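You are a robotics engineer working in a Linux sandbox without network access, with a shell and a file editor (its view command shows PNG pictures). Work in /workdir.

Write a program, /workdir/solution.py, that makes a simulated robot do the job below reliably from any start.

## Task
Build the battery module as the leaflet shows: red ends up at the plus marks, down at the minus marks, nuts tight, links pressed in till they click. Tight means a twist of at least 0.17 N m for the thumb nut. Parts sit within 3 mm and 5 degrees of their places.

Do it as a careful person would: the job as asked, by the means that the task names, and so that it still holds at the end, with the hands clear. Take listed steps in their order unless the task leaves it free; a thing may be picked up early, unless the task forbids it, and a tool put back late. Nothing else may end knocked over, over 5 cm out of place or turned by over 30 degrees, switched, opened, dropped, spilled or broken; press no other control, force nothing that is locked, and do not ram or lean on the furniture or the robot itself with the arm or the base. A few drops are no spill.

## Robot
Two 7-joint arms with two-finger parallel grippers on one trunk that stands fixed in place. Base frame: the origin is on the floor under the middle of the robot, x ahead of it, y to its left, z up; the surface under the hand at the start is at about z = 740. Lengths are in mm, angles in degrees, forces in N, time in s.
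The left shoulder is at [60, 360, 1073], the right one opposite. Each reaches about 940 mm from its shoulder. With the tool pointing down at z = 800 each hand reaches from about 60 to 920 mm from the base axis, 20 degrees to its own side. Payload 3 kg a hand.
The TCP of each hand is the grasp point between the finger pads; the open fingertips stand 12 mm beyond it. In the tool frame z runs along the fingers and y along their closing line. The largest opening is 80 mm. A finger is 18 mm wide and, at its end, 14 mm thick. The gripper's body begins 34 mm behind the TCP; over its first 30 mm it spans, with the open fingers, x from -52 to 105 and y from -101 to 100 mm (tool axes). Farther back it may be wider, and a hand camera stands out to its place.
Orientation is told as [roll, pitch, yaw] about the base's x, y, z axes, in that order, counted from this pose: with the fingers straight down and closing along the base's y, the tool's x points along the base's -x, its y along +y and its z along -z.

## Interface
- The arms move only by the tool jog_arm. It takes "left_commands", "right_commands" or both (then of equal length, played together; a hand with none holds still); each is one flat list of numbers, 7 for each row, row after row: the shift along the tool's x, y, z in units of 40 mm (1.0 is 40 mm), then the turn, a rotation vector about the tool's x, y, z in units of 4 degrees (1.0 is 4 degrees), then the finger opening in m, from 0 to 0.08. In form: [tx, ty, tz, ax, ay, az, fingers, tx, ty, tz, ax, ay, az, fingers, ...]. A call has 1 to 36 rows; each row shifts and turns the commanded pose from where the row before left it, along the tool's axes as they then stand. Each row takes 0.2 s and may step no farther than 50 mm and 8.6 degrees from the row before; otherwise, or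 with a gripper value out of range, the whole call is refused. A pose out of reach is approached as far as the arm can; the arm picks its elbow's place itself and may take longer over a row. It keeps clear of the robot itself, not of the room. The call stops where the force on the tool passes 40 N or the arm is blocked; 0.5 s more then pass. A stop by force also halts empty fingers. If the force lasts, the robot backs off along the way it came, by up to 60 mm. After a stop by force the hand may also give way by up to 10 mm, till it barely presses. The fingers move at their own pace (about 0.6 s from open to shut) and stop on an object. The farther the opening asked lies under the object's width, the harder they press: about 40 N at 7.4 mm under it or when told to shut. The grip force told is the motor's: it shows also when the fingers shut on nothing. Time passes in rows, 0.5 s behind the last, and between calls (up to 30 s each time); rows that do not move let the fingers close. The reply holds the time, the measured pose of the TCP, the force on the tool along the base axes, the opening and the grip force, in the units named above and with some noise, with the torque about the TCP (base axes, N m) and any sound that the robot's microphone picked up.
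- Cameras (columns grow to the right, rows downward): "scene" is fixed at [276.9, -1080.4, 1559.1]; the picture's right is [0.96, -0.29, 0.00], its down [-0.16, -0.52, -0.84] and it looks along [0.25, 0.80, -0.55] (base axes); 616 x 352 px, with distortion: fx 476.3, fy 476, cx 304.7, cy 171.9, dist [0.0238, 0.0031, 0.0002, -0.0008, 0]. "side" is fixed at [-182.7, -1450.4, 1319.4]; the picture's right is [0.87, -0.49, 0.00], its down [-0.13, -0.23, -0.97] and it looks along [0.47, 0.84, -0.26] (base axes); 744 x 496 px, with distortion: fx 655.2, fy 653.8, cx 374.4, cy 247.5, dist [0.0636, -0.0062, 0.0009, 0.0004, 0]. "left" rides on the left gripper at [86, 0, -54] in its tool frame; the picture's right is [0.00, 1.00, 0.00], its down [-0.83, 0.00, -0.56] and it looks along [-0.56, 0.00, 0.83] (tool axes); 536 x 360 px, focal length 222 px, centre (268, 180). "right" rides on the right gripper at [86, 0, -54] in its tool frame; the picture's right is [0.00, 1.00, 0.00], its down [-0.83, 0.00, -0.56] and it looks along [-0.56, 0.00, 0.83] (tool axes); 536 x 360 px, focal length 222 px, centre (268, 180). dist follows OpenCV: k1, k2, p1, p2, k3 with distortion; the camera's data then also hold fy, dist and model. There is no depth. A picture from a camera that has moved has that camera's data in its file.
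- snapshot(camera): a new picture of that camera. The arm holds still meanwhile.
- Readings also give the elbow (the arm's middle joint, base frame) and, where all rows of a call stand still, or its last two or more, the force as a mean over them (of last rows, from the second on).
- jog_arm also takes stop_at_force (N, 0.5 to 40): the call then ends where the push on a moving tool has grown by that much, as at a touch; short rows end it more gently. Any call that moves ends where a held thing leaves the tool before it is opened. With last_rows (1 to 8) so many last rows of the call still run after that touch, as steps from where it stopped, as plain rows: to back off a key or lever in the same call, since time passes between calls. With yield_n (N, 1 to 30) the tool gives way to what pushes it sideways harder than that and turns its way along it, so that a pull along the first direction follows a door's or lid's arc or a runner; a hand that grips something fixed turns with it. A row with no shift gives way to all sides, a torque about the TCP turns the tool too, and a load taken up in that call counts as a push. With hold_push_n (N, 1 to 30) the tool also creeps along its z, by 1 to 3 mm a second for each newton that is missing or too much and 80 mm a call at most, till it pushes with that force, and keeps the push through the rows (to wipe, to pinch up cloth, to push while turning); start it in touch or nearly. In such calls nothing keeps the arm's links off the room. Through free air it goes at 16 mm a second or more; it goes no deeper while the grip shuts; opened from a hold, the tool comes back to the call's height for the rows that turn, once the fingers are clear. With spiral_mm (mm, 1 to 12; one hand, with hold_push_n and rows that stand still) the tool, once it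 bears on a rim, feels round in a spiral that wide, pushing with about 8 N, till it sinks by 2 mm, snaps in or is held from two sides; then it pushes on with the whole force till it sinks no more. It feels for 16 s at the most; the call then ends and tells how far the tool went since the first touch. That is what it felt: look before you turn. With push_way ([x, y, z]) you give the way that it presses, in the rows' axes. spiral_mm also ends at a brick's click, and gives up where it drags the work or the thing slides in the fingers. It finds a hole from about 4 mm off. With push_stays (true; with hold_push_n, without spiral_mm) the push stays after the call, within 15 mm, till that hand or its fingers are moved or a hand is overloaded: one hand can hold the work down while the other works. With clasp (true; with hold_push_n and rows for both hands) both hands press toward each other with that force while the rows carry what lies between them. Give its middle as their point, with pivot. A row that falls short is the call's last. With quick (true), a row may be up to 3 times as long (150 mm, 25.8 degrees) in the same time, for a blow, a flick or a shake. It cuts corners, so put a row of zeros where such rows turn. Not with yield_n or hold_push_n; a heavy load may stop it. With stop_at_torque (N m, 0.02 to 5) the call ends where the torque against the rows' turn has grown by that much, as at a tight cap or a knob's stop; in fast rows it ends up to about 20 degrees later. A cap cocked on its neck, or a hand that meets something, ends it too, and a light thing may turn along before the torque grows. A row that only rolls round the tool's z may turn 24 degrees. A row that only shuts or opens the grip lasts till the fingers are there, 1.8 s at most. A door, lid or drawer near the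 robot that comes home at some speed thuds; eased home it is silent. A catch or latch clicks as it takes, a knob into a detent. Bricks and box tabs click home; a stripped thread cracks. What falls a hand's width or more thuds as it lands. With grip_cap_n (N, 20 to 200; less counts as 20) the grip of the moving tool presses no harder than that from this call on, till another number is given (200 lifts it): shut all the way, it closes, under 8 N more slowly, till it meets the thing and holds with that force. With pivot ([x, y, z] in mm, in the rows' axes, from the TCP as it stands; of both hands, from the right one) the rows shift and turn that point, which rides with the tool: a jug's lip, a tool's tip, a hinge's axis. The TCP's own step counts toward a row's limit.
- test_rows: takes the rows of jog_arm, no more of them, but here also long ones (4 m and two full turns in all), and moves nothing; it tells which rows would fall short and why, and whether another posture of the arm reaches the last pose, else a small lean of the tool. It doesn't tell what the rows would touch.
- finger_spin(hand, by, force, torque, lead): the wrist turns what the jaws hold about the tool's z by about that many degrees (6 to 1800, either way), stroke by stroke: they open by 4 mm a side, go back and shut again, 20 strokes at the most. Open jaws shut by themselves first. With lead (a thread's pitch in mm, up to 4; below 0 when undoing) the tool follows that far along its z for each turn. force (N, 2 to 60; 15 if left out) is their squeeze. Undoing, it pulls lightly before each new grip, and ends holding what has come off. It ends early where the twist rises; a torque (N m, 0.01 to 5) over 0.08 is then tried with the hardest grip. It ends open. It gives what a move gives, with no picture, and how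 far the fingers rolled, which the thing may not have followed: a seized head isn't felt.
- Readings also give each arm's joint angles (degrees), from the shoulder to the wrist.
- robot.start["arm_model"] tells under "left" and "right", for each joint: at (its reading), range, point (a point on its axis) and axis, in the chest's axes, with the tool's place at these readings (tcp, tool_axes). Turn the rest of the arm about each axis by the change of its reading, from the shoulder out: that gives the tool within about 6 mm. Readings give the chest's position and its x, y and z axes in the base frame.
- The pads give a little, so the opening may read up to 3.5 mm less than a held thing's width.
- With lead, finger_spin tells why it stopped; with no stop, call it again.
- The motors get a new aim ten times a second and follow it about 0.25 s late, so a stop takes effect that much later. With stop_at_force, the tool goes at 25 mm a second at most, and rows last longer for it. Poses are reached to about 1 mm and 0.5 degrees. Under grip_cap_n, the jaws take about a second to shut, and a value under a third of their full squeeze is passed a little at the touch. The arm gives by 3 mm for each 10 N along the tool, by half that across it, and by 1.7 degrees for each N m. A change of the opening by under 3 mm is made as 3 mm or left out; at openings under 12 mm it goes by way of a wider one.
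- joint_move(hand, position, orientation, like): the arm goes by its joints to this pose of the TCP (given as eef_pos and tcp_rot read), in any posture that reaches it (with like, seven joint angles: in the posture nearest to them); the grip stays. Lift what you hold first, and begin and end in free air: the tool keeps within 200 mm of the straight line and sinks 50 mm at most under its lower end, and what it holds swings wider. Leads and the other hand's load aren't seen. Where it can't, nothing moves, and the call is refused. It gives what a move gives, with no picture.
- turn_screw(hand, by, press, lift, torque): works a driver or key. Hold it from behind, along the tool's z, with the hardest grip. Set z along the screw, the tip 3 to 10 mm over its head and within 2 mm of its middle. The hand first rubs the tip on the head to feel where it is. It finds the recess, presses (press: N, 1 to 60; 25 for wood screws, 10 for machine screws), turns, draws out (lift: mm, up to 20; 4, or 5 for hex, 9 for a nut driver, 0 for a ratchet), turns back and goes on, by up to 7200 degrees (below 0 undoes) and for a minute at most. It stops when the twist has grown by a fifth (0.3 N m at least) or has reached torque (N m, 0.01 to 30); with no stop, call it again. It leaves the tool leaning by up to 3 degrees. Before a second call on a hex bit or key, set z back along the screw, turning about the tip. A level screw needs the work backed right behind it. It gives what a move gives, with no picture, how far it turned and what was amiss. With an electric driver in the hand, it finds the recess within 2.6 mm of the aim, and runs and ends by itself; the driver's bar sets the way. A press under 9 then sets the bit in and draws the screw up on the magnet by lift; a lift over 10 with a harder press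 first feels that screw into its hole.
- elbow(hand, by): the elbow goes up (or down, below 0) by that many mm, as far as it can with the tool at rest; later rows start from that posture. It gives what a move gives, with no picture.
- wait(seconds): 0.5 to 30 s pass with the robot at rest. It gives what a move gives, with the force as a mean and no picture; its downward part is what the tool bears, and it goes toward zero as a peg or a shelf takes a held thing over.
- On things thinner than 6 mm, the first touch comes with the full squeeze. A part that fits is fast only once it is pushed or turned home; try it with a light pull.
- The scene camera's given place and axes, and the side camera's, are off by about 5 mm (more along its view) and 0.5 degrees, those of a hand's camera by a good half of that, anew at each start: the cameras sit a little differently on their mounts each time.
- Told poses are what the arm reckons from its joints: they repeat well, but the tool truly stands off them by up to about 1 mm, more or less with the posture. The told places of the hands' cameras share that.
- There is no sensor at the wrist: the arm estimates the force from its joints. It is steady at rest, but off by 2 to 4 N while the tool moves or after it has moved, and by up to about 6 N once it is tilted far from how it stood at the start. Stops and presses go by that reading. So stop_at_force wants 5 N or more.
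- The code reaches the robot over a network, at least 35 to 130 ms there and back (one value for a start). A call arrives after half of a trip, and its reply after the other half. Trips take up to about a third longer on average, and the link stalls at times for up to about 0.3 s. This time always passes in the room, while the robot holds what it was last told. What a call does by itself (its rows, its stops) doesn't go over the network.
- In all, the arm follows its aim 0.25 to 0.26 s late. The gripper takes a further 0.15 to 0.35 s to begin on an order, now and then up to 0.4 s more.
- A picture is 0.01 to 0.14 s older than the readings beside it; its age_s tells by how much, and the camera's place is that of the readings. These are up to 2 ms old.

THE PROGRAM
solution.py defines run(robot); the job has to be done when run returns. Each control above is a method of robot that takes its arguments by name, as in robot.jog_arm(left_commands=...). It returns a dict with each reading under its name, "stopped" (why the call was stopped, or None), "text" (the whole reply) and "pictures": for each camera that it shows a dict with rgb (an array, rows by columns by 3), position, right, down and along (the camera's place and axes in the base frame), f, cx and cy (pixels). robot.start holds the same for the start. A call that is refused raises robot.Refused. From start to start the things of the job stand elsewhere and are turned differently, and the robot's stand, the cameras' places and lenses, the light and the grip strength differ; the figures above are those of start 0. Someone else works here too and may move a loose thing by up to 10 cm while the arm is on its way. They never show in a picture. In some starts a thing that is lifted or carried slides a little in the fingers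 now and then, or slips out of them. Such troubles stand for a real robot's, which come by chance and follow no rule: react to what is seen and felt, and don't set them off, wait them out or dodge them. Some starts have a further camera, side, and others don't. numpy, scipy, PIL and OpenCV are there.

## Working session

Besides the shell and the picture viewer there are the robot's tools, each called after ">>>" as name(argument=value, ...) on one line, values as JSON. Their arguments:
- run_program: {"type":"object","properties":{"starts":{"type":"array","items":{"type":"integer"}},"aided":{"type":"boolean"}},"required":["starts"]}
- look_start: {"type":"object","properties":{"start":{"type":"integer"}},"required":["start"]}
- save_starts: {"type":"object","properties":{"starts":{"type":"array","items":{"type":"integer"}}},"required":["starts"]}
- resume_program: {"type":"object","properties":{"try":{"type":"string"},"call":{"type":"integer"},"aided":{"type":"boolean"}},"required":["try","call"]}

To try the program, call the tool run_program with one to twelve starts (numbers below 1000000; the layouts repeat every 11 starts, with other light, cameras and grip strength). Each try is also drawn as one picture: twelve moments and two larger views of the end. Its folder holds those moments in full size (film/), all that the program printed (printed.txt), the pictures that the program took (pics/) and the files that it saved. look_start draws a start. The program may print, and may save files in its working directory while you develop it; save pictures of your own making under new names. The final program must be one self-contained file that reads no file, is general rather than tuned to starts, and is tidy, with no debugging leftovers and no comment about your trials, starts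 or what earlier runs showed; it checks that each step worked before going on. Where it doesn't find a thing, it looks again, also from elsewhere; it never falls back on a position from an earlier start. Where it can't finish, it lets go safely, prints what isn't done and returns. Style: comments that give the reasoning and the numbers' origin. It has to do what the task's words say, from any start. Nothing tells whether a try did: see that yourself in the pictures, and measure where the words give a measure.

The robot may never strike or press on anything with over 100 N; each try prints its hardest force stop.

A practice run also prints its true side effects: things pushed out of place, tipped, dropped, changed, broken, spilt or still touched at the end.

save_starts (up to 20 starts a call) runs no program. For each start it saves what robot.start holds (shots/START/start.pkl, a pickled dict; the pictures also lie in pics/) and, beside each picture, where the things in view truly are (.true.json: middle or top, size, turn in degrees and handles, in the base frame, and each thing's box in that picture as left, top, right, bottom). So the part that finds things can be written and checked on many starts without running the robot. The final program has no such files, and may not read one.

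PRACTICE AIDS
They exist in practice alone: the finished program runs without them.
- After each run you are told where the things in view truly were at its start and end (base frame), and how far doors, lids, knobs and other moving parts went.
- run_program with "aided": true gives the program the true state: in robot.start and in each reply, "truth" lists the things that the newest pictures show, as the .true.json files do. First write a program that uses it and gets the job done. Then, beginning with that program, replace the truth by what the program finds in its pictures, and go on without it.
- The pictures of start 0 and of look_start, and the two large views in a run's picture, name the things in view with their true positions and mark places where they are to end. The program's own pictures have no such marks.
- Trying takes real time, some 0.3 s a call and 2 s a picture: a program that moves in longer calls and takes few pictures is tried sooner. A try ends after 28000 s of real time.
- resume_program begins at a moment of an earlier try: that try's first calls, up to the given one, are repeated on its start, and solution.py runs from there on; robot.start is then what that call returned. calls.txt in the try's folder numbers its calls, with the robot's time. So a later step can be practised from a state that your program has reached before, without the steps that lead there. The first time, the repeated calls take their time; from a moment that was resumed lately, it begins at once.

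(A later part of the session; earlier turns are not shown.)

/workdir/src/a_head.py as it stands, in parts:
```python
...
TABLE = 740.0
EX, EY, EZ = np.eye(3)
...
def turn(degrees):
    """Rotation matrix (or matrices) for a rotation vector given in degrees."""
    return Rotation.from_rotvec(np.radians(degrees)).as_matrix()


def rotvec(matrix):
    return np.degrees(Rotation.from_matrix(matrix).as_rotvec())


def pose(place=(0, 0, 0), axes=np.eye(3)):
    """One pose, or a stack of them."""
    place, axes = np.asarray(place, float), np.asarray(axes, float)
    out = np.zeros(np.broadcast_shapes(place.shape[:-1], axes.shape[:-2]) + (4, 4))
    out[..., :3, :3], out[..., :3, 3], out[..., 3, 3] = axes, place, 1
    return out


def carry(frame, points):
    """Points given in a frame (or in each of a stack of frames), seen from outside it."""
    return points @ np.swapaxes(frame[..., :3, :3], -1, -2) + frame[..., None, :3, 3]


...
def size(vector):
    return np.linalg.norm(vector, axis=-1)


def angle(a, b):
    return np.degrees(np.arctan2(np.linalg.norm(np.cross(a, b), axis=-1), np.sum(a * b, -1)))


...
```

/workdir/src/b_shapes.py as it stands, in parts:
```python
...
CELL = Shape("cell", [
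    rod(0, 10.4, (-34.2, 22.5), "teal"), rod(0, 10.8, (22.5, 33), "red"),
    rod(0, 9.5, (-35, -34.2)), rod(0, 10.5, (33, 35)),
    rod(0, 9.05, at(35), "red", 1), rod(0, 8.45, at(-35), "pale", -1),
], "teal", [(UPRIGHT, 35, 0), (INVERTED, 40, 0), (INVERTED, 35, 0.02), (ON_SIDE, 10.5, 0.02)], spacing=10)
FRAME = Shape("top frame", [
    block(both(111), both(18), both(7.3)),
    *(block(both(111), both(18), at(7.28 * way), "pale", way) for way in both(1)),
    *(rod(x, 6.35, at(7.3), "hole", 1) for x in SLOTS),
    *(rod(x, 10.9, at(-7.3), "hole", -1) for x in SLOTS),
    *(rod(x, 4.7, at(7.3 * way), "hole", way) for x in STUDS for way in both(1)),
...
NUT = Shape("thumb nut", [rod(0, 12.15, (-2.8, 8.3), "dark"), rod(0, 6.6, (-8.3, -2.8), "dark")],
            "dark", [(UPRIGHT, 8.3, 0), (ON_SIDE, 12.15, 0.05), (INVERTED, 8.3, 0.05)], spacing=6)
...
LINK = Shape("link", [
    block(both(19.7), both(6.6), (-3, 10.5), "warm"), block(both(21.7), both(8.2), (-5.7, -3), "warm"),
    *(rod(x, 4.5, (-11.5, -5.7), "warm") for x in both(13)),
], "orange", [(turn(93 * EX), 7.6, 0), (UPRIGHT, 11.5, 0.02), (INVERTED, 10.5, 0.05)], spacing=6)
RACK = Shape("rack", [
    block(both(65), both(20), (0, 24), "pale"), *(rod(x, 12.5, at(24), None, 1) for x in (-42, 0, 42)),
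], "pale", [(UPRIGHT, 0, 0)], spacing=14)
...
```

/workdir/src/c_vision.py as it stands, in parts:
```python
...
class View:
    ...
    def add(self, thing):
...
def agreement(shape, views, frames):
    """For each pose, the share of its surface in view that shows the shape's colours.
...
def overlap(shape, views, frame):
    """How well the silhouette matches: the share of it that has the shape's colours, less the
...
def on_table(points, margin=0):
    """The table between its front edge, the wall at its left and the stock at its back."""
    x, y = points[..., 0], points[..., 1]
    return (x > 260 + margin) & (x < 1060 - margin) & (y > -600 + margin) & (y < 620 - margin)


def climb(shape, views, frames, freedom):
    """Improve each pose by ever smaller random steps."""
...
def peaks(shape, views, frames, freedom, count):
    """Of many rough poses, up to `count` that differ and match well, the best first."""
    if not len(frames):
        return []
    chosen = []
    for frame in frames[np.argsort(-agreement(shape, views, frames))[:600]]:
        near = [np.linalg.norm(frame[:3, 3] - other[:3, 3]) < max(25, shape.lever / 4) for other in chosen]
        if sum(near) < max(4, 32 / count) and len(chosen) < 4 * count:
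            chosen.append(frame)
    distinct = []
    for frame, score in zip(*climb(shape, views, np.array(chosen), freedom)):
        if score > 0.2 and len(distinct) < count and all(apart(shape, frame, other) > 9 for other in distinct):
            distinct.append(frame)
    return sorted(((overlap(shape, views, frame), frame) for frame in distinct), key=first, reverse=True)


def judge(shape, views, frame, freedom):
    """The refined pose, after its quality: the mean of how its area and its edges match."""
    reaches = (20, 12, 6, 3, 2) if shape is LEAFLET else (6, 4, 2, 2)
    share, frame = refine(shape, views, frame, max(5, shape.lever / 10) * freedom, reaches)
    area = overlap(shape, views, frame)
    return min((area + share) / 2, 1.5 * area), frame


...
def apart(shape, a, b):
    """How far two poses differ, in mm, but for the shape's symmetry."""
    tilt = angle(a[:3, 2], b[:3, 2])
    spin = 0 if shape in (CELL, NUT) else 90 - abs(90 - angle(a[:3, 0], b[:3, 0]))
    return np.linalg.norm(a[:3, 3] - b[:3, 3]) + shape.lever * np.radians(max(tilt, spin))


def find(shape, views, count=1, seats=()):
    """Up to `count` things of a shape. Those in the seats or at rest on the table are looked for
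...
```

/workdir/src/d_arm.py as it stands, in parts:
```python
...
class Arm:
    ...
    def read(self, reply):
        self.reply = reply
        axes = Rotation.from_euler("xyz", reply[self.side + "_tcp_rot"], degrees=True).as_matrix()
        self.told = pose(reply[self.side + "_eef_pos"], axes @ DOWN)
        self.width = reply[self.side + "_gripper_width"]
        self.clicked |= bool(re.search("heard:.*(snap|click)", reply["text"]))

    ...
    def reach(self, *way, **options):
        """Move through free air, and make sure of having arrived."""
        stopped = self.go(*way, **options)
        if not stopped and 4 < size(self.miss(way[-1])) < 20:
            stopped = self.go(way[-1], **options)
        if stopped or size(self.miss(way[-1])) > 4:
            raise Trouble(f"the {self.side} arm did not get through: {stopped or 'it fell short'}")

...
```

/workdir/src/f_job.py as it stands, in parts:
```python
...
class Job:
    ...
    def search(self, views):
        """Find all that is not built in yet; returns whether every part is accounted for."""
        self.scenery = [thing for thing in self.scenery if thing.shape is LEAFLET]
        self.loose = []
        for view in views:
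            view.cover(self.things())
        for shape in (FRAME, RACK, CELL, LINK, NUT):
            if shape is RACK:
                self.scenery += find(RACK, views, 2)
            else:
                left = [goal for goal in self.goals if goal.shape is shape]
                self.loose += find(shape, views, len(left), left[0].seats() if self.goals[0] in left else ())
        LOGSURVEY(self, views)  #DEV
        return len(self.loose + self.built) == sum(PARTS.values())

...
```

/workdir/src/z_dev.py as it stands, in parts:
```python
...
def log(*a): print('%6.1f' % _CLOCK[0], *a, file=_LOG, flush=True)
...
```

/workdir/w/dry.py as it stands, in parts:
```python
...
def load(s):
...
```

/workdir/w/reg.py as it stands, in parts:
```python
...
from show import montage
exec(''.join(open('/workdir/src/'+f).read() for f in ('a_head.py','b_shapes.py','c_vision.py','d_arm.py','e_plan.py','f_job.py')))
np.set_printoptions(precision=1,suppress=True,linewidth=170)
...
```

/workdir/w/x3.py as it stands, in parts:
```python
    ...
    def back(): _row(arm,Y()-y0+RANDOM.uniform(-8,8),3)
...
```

View /workdir/w/o.png

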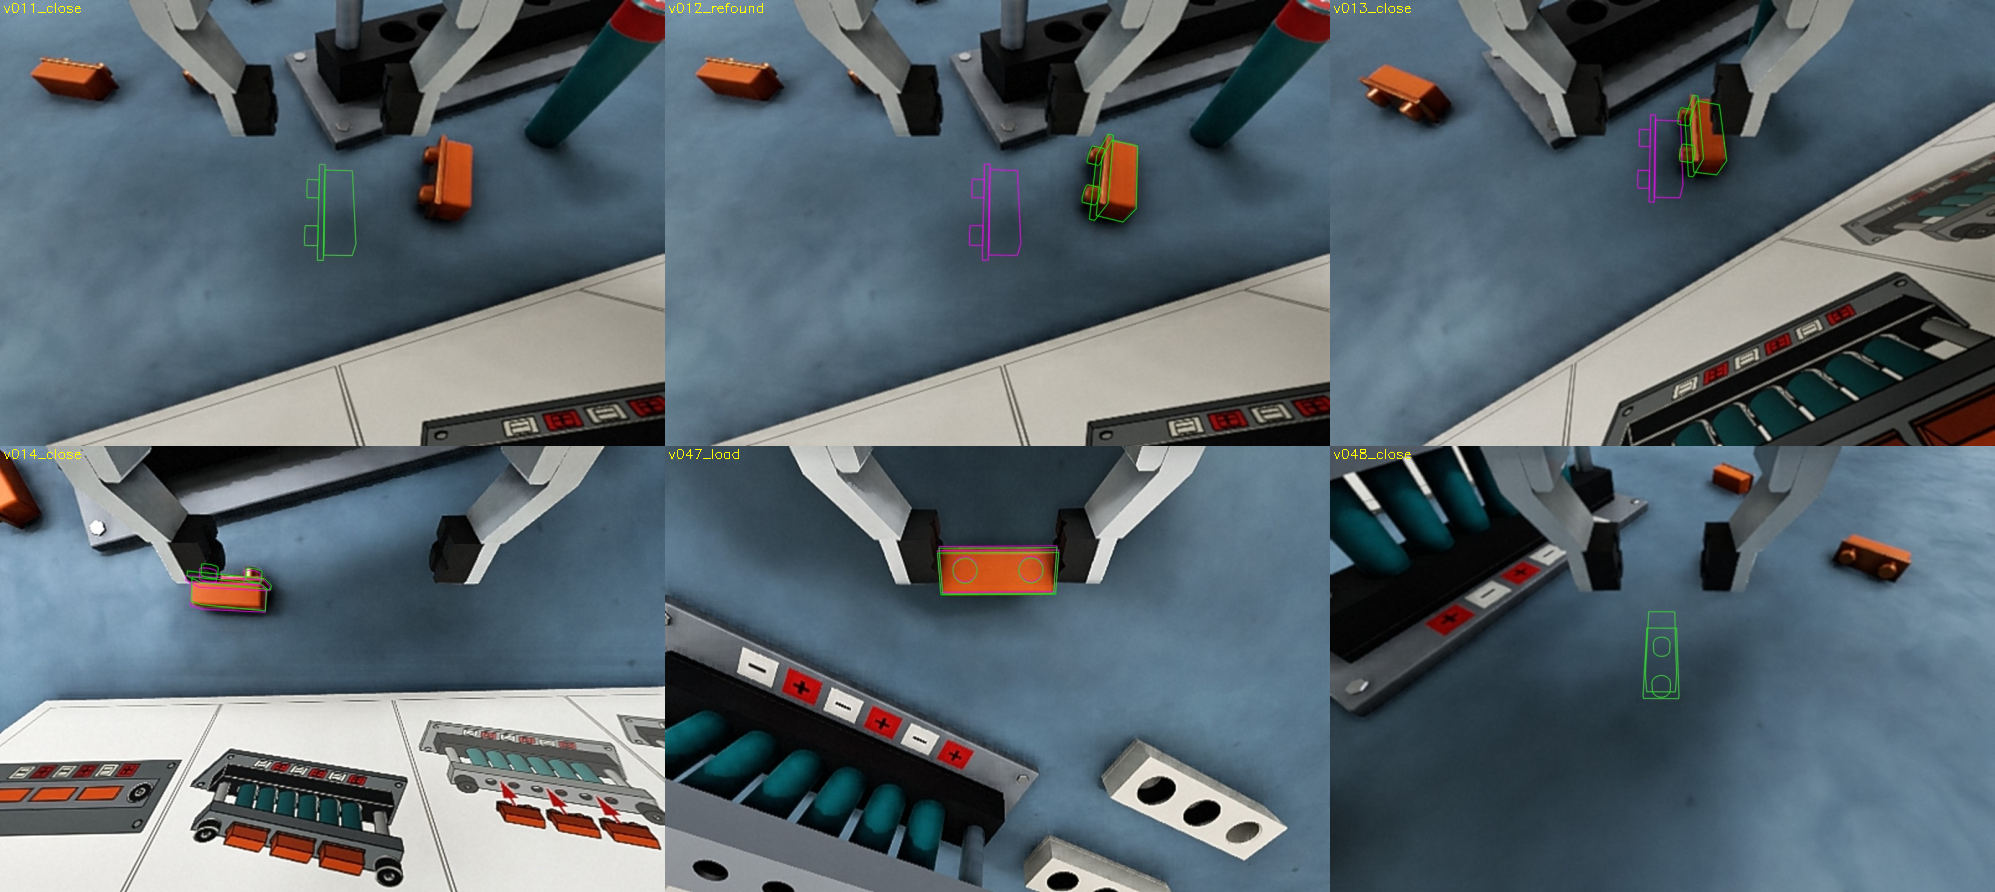

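```bash
cd /workdir; cat > w/kin.py <<'EOF'
import re,glob,pickle,sys
exec(''.join(open('/workdir/src/'+f).read() for f in ('a_head.py',)))
np.set_printoptions(precision=0,suppress=True,linewidth=170)
M=pickle.load(open('/workdir/shots/0/start.pkl','rb'))['arm_model']
def fk(side,q):
    m=M[side]; P=np.array(m['point']); A=np.array(m['axis']); out=[]
    for last,pts in ((4,[P[4]]),(7,[np.array(m['tcp']),*(np.array(m['tcp'])+np.array(m['tool_axes']))])):
        pts=np.array(pts)
        for k in range(last-1,-1,-1): pts=(pts-P[k])@turn(A[k]/size(A[k])*(q[k]-m['at'][k])).T+P[k]
        out.append(pts+[0,0,1073])
    return out[0][0],pose(out[1][0],(out[1][1:]-out[1][0]).T)
def unit(v): return v/size(v)[...,None]
def est(side,T,swivel=0):
    sg=1 if side=='left' else -1; sh=np.array([60,360*sg,1073.]); ax=T[:3,2]; behind=T[:3,3]-207*ax
    w0=behind+88*unit(np.cross(ax,np.cross(sh-behind,ax)))
    inward=sh-w0; far=size(inward); level=unit(inward*[1,1,0])
    rise=np.arcsin(inward[2]/far)+np.arccos(min((far**2+393**2-327**2)/(2*393*far),1))+np.radians(12)
    f=np.cos(rise)*level+np.sin(rise)*EZ
    f=turn(unit(inward)*swivel*sg)@f
    w1=behind+88*unit(np.cross(ax,np.cross(f,ax)))
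    bend=np.degrees(np.arctan2(-ax[2],-ax@level)-rise)
    j7=lambda w:(lambda l:(np.degrees(np.arctan2(l[1],l[0]))+45*sg+180)%360-180)((w-T[:3,3])@T[:3,:3])
    return w0,w1,bend,j7(w0),j7(w1)
if __name__=='__main__':
  seen=set()
  for f in sorted(glob.glob('/workdir/runs/017*/log.txt')):
    for l in open(f):
        m=re.search(r'MISS (left|right).*(\[[-\d., ]+\])\s*$',l)
        if m:
            q=np.array(eval(m[2])); 
            if len(q)!=7: continue
            key=(m[1],tuple((q/12).round()))
            if key in seen: continue
            seen.add(key); w,T=fk(m[1],q); w0,w1,bend,a,b=est(m[1],T); sg=1 if m[1]=='left' else -1
            print(m[1][0],T[:3,3],'lean %2.0f'%angle(T[:3,2],-EZ),q,'werr %3.0f %3.0f'%(size(w-w0),size(w-w1)),'dz %3.0f %3.0f'%((w0-w)[2],(w1-w)[2]),'bend %3.0f'%bend,'j7 %4.0f est %4.0f %4.0f'%((q[6]+45)*sg,a,b))
EOF
python3 w/kin.py | sort -k7 -n -t' ' | awk '{print}' | sort -t'n' -k2 | tail -90
```

```text
l [721.  63. 834.] lean  0 [   0.   54.   32.   80.  -32.   55. -110.] werr  25  25 dz   0   0 bend  51 j7  -65 est  -81  -81
l [749.  46. 887.] lean  0 [  2.  56.  36.  68. -33.  65.  39.] werr  22  22 dz   0   0 bend  60 j7   84 est   70   70
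l [670. -13. 836.] lean  0 [  3.  54.  38.  84. -37.  55. -39.] werr  29  29 dz  -0  -0 bend  49 j7    6 est  -14  -13
r [ 720. -112.  818.] lean  0 [  4.  48.  20.  88. -20.  48. -58.] werr  17  17 dz   0   0 bend  46 j7   13 est   24   25
l [721.  37. 819.] lean  0 [  8.  55.  25.  77. -26.  54. -51.] werr  20  20 dz  -0  -0 bend  50 j7   -6 est  -19  -19
l [ 403.  431. 1051.] lean  0 [  8. -36. -18. 154. -12.  61.  -2.] werr  16  16 dz  -0  -0 bend  60 j7   43 est   33   33
r [ 400. -430. 1047.] lean  0 [ -1. -35. -10. 156.  -6.  60.  -6.] werr   8   9 dz   0   0 bend  59 j7  -39 est  -33  -33
l [672.  62. 819.] lean  0 [ -10.   53.   43.   93.  -43.   52. -100.] werr  37  37 dz  -0  -0 bend  42 j7  -55 est  -79  -79
r [ 397. -429. 1048.] lean  0 [ -4. -36.  -8. 156.  -5.  60.  -7.] werr   6   7 dz   0   0 bend  60 j7  -38 est  -34  -33
l [672.  89. 819.] lean  0 [ -5.  46.  33.  97. -33.  46. -47.] werr  30  29 dz  -0  -0 bend  41 j7   -2 est  -21  -21
l [ 398.  429. 1051.] lean  0 [ -8. -36.  -4. 156.  -2.  60.  -9.] werr   3   3 dz  -0  -0 bend  60 j7   36 est   34   33
r [ 671. -139.  818.] lean  0 [ -9.  43.  32. 103. -32.  43. -21.] werr  29  30 dz   0   0 bend  38 j7  -24 est   -5   -4
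l [721.  51. 846.] lean  0 [ 11.  49.  19.  80. -18.  54. -56.] werr  14  14 dz  -0  -0 bend  52 j7  -11 est  -20  -20
r [ 720. -100.  829.] lean  0 [ 12.  46.  12.  87. -11.  48. -63.] werr   9  10 dz   0   0 bend  47 j7   18 est   24   24
l [647. -54. 885.] lean  0 [ 12.  46.  30.  84. -26.  57.  49.] werr  21  21 dz  -0  -0 bend  54 j7   94 est   80   81
l [670. -61. 818.] lean  0 [ 22.  54.  18.  76. -18.  53. -47.] werr  14  14 dz   0   0 bend  51 j7   -2 est  -11  -11
r [ 666. -161.  800.] lean  0 [-10.  43.  30. 105. -31.  40.  60.] werr  30  30 dz   0   0 bend  36 j7 -105 est  -86  -86
r [ 671. -112.  818.] lean  0 [-11.  47.  37. 100. -38.  46. -46.] werr  34  33 dz  -0  -0 bend  39 j7    1 est   23   23
r [ 770. -418.  807.] lean  0 [-12.  49.   9.  86.  -9.  46.   0.] werr   8   8 dz   0   0 bend  46 j7  -46 est  -40  -40
r [ 719. -193.  802.] lean  0 [-13.  49.  31.  94. -33.  46.  35.] werr  29  29 dz   0   0 bend  41 j7  -80 est  -61  -61
r [ 715. -173.  801.] lean  0 [-13.  51.  34.  93. -35.  47. -61.] werr  31  31 dz   0   0 bend  41 j7   16 est   36   37
l [ 401.  431. 1049.] lean  0 [-30. -36.  17. 155.  12.  60. -22.] werr  15  15 dz  -0  -0 bend  59 j7   23 est   33   33
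l [ 400.  430. 1046.] lean  0 [-39. -38.  26. 155.  19.  62. -27.] werr  24  23 dz  -0  -0 bend  59 j7   18 est   33   33
r [ 400. -432. 1048.] lean  0 [-46. -41.  32. 155.  23.  64. -31.] werr  30  29 dz  -0  -0 bend  59 j7  -14 est  -33  -33
l [698.  93. 850.] lean  1 [  3.  44.  24.  92. -22.  50.  48.] werr  19  19 dz  -0  -0 bend  47 j7   93 est   81   81
l [673.  16. 833.] lean  1 [ -2.  53.  40.  88. -40.  54. -83.] werr  32  32 dz  -0  -0 bend  46 j7  -38 est  -59  -59
r [ 399. -430. 1048.] lean  1 [ 13. -38. -24. 155. -16.  61.   2.] werr  20  21 dz   0   0 bend  59 j7  -47 est  -34  -33
l [ 397.  429. 1048.] lean  1 [-20. -36.   8. 156.   6.  60. -16.] werr   7   6 dz  -0  -0 bend  60 j7   29 est   34   33
l [770.  88. 836.] lean  3 [  0.  60.  31.  69. -28.  58. -58.] werr  19  22 dz   1   1 bend  55 j7  -12 est  -25  -27
l [769.  90. 818.] lean  3 [  3.  60.  26.  70. -24.  55. -59.] werr  17  20 dz   1   1 bend  53 j7  -14 est  -25  -27
l [770.  37. 818.] lean  3 [  7.  65.  29.  59. -27.  60. -56.] werr  16  19 dz   1   1 bend  57 j7  -11 est  -22  -23
l [670. -86. 834.] lean  3 [ 25.  54.  15.  74. -14.  51. -18.] werr  10  12 dz   0   0 bend  50 j7   27 est   21   20
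r [720.  -1. 858.] lean  5 [  4.  62.  43.  66. -45.  70. -42.] werr  28  24 dz  -2  -2 bend  61 j7   -3 est   15   13
r [667. -98. 872.] lean  5 [-12.  44.  43.  97. -41.  58. -42.] werr  36  29 dz  -3  -2 bend  48 j7   -3 est   20   16
r [671.   2. 872.] lean  6 [  0.  53.  44.  82. -44.  66. -35.] werr  33  27 dz  -3  -2 bend  56 j7  -10 est   12    8
l [769. 101. 864.] lean  6 [  3.  52.  23.  74. -15.  54. -65.] werr  11  17 dz   1   2 bend  53 j7  -20 est  -27  -31
r [503.  14. 769.] lean  6 [  5.  41.  32. 120. -38.  25. -26.] werr  40  55 dz   2   4 bend  20 j7  -19 est    7   18
l [671. -65. 817.] lean  6 [  6.  60.  39.  77. -36.  52. -39.] werr  27  33 dz   2   2 bend  46 j7    6 est  -12  -15
l [774.  48. 834.] lean  6 [  9.  60.  22.  64. -16.  56. -62.] werr  11  16 dz   1   1 bend  55 j7  -17 est  -24  -27
l [770. -12. 817.] lean  6 [  9.  72.  36.  51. -34.  62. -38.] werr  17  21 dz   1   1 bend  58 j7    7 est   -4   -6
r [669. -35. 834.] lean  6 [ 12.  43.  17.  94.  -8.  44. -74.] werr   7  16 dz   1   2 bend  43 j7   29 est   34   40
r [ 717. -100.  872.] lean  6 [ 15.  43.  10.  85. -15.  56. -59.] werr  12   6 dz  -1  -1 bend  55 j7   14 est   22   18
l [769. -13. 834.] lean  6 [ 17.  66.  19.  52. -15.  60. -43.] werr   8  11 dz   1   1 bend  59 j7    2 est   -3   -5
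l [628. -18. 807.] lean  6 [ 18.  43.  16. 100. -16.  34. -16.] werr  15  19 dz   0   1 bend  33 j7   29 est   19   17
r [515.   7. 769.] lean  6 [ 21.  36.  15. 121. -28.  20.  30.] werr  30  27 dz  -1  -1 bend  17 j7  -75 est  -55  -57
l [798. 191. 853.] lean  6 [11. 49.  3. 78. -7. 48. 30.] werr   5   2 dz  -0  -0 bend  48 j7   75 est   72   74
r [ 807. -192.  816.] lean  8 [  10.   54.    3.   77.   -7.   42. -162.] werr   6   3 dz  -0  -0 bend  42 j7  117 est  121  119
l [720. 114. 836.] lean  8 [  6.  48.  21.  84. -27.  56. -53.] werr  22  14 dz  -3  -2 bend  53 j7   -8 est  -23  -17
l [770.  65. 817.] lean  9 [ -1.  69.  44.  62. -55.  68. -74.] werr  31  23 dz  -5  -4 bend  55 j7  -29 est  -49  -44
r [771. -39. 817.] lean  9 [ 11.  59.  19.  70. -14.  46. -31.] werr  10  16 dz   1   2 bend  46 j7  -14 est   -7   -3
l [769. -16. 835.] lean  9 [ 11.  68.  30.  53. -22.  60. -56.] werr  12  18 dz   2   2 bend  58 j7  -12 est  -19  -23
l [775. -10. 833.] lean  9 [ 13.  69.  26.  50. -18.  61. -60.] werr   9  15 dz   1   2 bend  60 j7  -15 est  -21  -25
l [672. -78. 832.] lean  9 [ 24.  50.  15.  82. -10.  41. -21.] werr   8  15 dz   1   1 bend  40 j7   24 est   19   15
l [767.  42. 849.] lean  9 [23. 52.  2. 74. -5. 45. 18.] werr   4   1 dz  -0  -0 bend  45 j7   64 est   61   63
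l [540. 328. 999.] lean 10 [  0.  -1.   3. 129.   0.  62.   3.] werr   0   0 dz  -0  -0 bend  62 j7   48 est   48   48
l [768.  58. 832.] lean 12 [ 22.  54.   3.  74. -17.  47.  66.] werr  13   1 dz  -2  -0 bend  45 j7  111 est  102  110
r [771. -53. 864.] lean 13 [-10.  66.  51.  68. -40.  59. -53.] werr  26  38 dz   5   8 bend  52 j7    8 est   25   33
l [769.  10. 836.] lean 15 [  7.  58.  25.  74. -23.  40. -10.] werr  18  25 dz   1   2 bend  38 j7   35 est   24   19
l [670. -36. 835.] lean 15 [ 24.  51.  16.  78. -33.  58. -66.] werr  25   8 dz  -6  -2 bend  53 j7  -21 est  -37  -26
r [670. 102. 864.] lean 18 [ 18.  50.  23.  81.  -2.  41. -57.] werr   2  23 dz   1   6 bend  41 j7   12 est   13   27
l [770. 116. 817.] lean 21 [  6.  58.  26.  73. -51.  60. -71.] werr  34  11 dz -12  -4 bend  48 j7  -26 est  -48  -33
r [721. -35. 818.] lean 21 [ 18.  49.   7.  86.  23.  39. -85.] werr  19  10 dz  -7   4 bend  36 j7   40 est   27   47
l [770. 115. 836.] lean 24 [  8.  56.  24.  73. -51.  61. -70.] werr  34   9 dz -14  -3 bend  49 j7  -25 est  -48  -31
l [770.  66. 836.] lean 24 [ 29.  57.  -3.  66. -25.  58. -79.] werr  17   5 dz  -7   2 bend  55 j7  -34 est  -45  -31
l [ 721. -161.  832.] lean 25 [ 24.  65.  20.  62. -11.  33. -22.] werr   8  23 dz   1   5 bend  32 j7   23 est   18    8
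r [732. -89. 843.] lean 30 [ 1. 61. 25. 62.  5. 74. 60.] werr   3  16 dz  -1   6 bend  75 j7 -105 est -107  -94
r [ 723. -139.  812.] lean 30 [-3. 59. 23. 70.  6. 70. 55.] werr   4  17 dz  -2   6 bend  71 j7 -100 est -103  -89
l [ 722. -132.  832.] lean 31 [29. 58. 10. 76. -6. 16. -7.] werr   5  24 dz   1   3 bend  16 j7   38 est   34   22
l [613.  12. 799.] lean 33 [  0.  44.  32. 120.  11.  -5. -52.] werr  14 125 dz  -6  67 bend  -8 j7   -7 est    3  -97
r [534. -86. 802.] lean 37 [ 38.  34.  -6. 142.   1. -33. -75.] werr   2 176 dz   0 106 bend -33 j7   30 est   29 -143
r [534. -85. 826.] lean 40 [ 63.  34. -30. 144.  -1. -33. -79.] werr   2 171 dz  -0 108 bend -34 j7   34 est   35 -118
r [532. -83. 842.] lean 45 [ 83.  42. -48. 146.  -3. -33. -84.] werr   6 160 dz  -3 106 bend -36 j7   39 est   43  -93
r [ 523. -103.  826.] lean 54 [ 100.   61.  -57.  147.    6.  -33. -102.] werr  11 145 dz   8  98 bend -46 j7   57 est   50  -54
r [ 858. -173.  837.] lean 54 [ 8. 57.  8. 75. 88. 20. 68.] werr  78  34 dz -62  23 bend -11 j7 -113 est -165  -91
r [612.  75. 765.] lean 57 [  -2.   60.   42.  102. -157.   34.  -53.] werr 122  76 dz -101  30 bend -42 j7    8 est   96  -43
l [610.  -1. 764.] lean 57 [ 96.  85. -66. 116. -27. -20. -67.] werr  46  82 dz -38  43 bend -38 j7  -22 est  -52   34
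l [ 542. -163.  848.] lean 60 [  60.   39.  -13.  104.  149.   27. -150.] werr 137  37 dz -118  10 bend -40 j7 -105 est   -2 -129
```

```bash
cd /workdir; cp -r src src_017; python3 - <<'EOF'
import re
def sub(f,a,b,n=1):
    s=open('src/'+f).read(); assert s.count(a)>=1,(f,a); assert n==0 or s.count(a)==n,(f,a,s.count(a)); open('src/'+f,'w').write(s.replace(a,b))
# geometry
sub('a_head.py','''def angle(a, b):
    return np.degrees(np.arctan2(np.linalg.norm(np.cross(a, b), axis=-1), np.sum(a * b, -1)))
''','''def unit(vector):
    return vector / size(vector)[..., None]


def offset(a, b):
    """The shift and the turn from pose b to pose a. In its size a degree counts as a millimetre."""
    return np.r_[a[:3, 3] - b[:3, 3], rotvec(a[:3, :3] @ b[:3, :3].T)]


def angle(a, b):
    return np.degrees(np.arctan2(size(np.cross(a, b)), np.sum(a * b, -1)))
''')
# vision
sub('c_vision.py','''    """The table between its front edge, the wall at its left and the stock at its back."""
    x, y = points[..., 0], points[..., 1]
    return (x > 260 + margin) & (x < 1060 - margin) & (y > -600 + margin) & (y < 620 - margin)
''','''    """The table between its front edge and its sides, up to 10 cm beyond the hands' reach.
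    What stands farther back is the workshop's stock."""
    x, y = points[..., 0], points[..., 1]
    return (x > 260 + margin) & (abs(y) < 610 - margin) & (np.hypot(x, y) < 1020 - margin)
''')
sub('c_vision.py','''    if not len(frames):
        return []
    chosen = []
    for frame in frames[np.argsort(-agreement(shape, views, frames))[:600]]:
        near = [np.linalg.norm(frame[:3, 3] - other[:3, 3]) < max(25, shape.lever / 4) for other in chosen]
        if sum(near) < max(4, 32 / count) and len(chosen) < 4 * count:
            chosen.append(frame)
    distinct = []
    for frame, score in zip(*climb(shape, views, np.array(chosen), freedom)):
        if score > 0.2 and len(distinct) < count and all(apart(shape, frame, other) > 9 for other in distinct):
            distinct.append(frame)
''','''    def neighbours(frame, others):  # one patch must not crowd out all the others
        return np.sum(size(np.reshape(others, (-1, 4, 4))[:, :3, 3] - frame[:3, 3]) < max(30, shape.lever / 4))

    if not len(frames):
        return []
    chosen, distinct = [], []
    for frame in frames[np.argsort(-agreement(shape, views, frames))]:
        if len(chosen) < 4 * count and neighbours(frame, chosen) < max(4, 32 / count):
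            chosen.append(frame)
    for frame, score in zip(*climb(shape, views, np.array(chosen), freedom)):
        if score > 0.2 and len(distinct) < count and neighbours(frame, distinct) < 3:
            distinct += [frame] * all(apart(shape, frame, other) > 9 for other in distinct)
''')
sub('c_vision.py','''    """The refined pose, after its quality: the mean of how its area and its edges match."""''',
'''    """The refined pose, after its quality: the mean of how its area and its edges match,
    less a malus for reaching into the table."""''')
sub('c_vision.py','''    area = overlap(shape, views, frame)
    return min((area + share) / 2, 1.5 * area), frame
''','''    area, sunk = overlap(shape, views, frame), TABLE - carry(frame, shape.corners)[:, 2].min()
    return min((area + share) / 2, 1.5 * area) - 0.04 * max(sunk - 1.5, 0), frame
''')
sub('f_job.py','''        for shape in (FRAME, RACK, CELL, LINK, NUT):
            if shape is RACK:
                self.scenery += find(RACK, views, 2)
''','''        for shape in (FRAME, RACK, CELL, RACK, LINK, NUT):  # racks and cells hide each other
            if shape is RACK:
                self.scenery += find(RACK, views, 3 - len(self.scenery))
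''')
EOF
export OMP_NUM_THREADS=1 OPENBLAS_NUM_THREADS=1; (python3 w/reg.py 017_start{0,1,2,3,4,5} > w/r1.txt 2>&1 &  python3 w/reg.py 017_start{6,7,8,9,10} > w/r2.txt 2>&1; wait); cat w/r1.txt w/r2.txt
```

```text
017_start0 True 16s  | frame 1 q.95 | rack 2 q.78,.73 | cell 6 q.83,.82,.83,.81,.83,.81 | link 3 q.81,.70,.80 | nut 2 q.89,.86
017_start1 True 15s  | frame 1 q.94 | rack 2 q.78,.69 | cell 6 q.82,.80,.79,.82,.75,.80 | link 3 q.82,.74,.83 | nut 2 q.87,.81
017_start2 True 20s  | frame 1 q.36,.85 | rack 2 q.76,.65,.65,.42,.65,.37,.65,.41,.37,.31,.29,.32 | cell 6 q.80,.84,.81,.77,.75,.74 | link 3 q.84,.77,.79 | nut 2 q.85,.86
017_start3 True 16s  | frame 1 q.71 | rack 2 q.70,.68 | cell 6 [3mm t0 at [903. 384. 775.]] q.75,.72,.74,.71,.72,.69 | link 3 q.74,.73,.72 | nut 2 q.76,.76
017_start4 True 17s  | frame 1 q.91 | rack 2 q.66,.75,.66,.42,.38,.42,.31,.66,.31,.32 | cell 6 q.82,.84,.82,.77,.77,.72 | link 3 q.77,.84,.83 | nut 2 q.87,.84
017_start5 True 18s  | frame 1 q.95 | rack 2 q.76,.60,.62,.41,.62,.39,.39,.41 | cell 6 q.88,.84,.82,.79,.83,.79 | link 3 q.83,.78,.80 | nut 2 q.88,.87
017_start6 True 17s  | frame 1 q.87 | rack 2 q.63,.66,.40,.39,.30,.32,.29,.31,.44,.39,.42,.39, | cell 6 q.79,.74,.77,.71,.72,.71 | link 3 q.82,.86,.78 | nut 2 q.87,.81
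017_start7 True 19s  | frame 1 q.74 | rack 2 q.73,.67,.50,.44,.44,.37,.37,.67,.31,.37,.20 | cell 6 q.79,.77,.69,.67,.78,.70,.67 | link 3 q.73,.71,.83 | nut 2 q.80,.80
017_start8 True 16s  | frame 1 q.88 | rack 2 q.71,.69 | cell 6 q.87,.84,.78,.81,.80,.75 | link 3 [4mm t88 at [ 702. -186.  750.]] q.80,.73,.83 | nut 2 q.90,.88
017_start9 True 20s  | frame 1 q.57,.57,.87 | rack 2 q.79,.70 | cell 6 q.87,.81,.82,.79,.79,.78 | link 3 q.79,.83,.77 | nut 2 q.87,.85
017_start10 True 17s  | frame 1 q.89 | rack 2 q.70,.63,.42,.37,.39,.50,.42,.38,.31,.37,.29 | cell 6 q.87,.79,.79,.80,.78,.75 | link 3 q.80,.80,.81 | nut 2 q.88,.82
```

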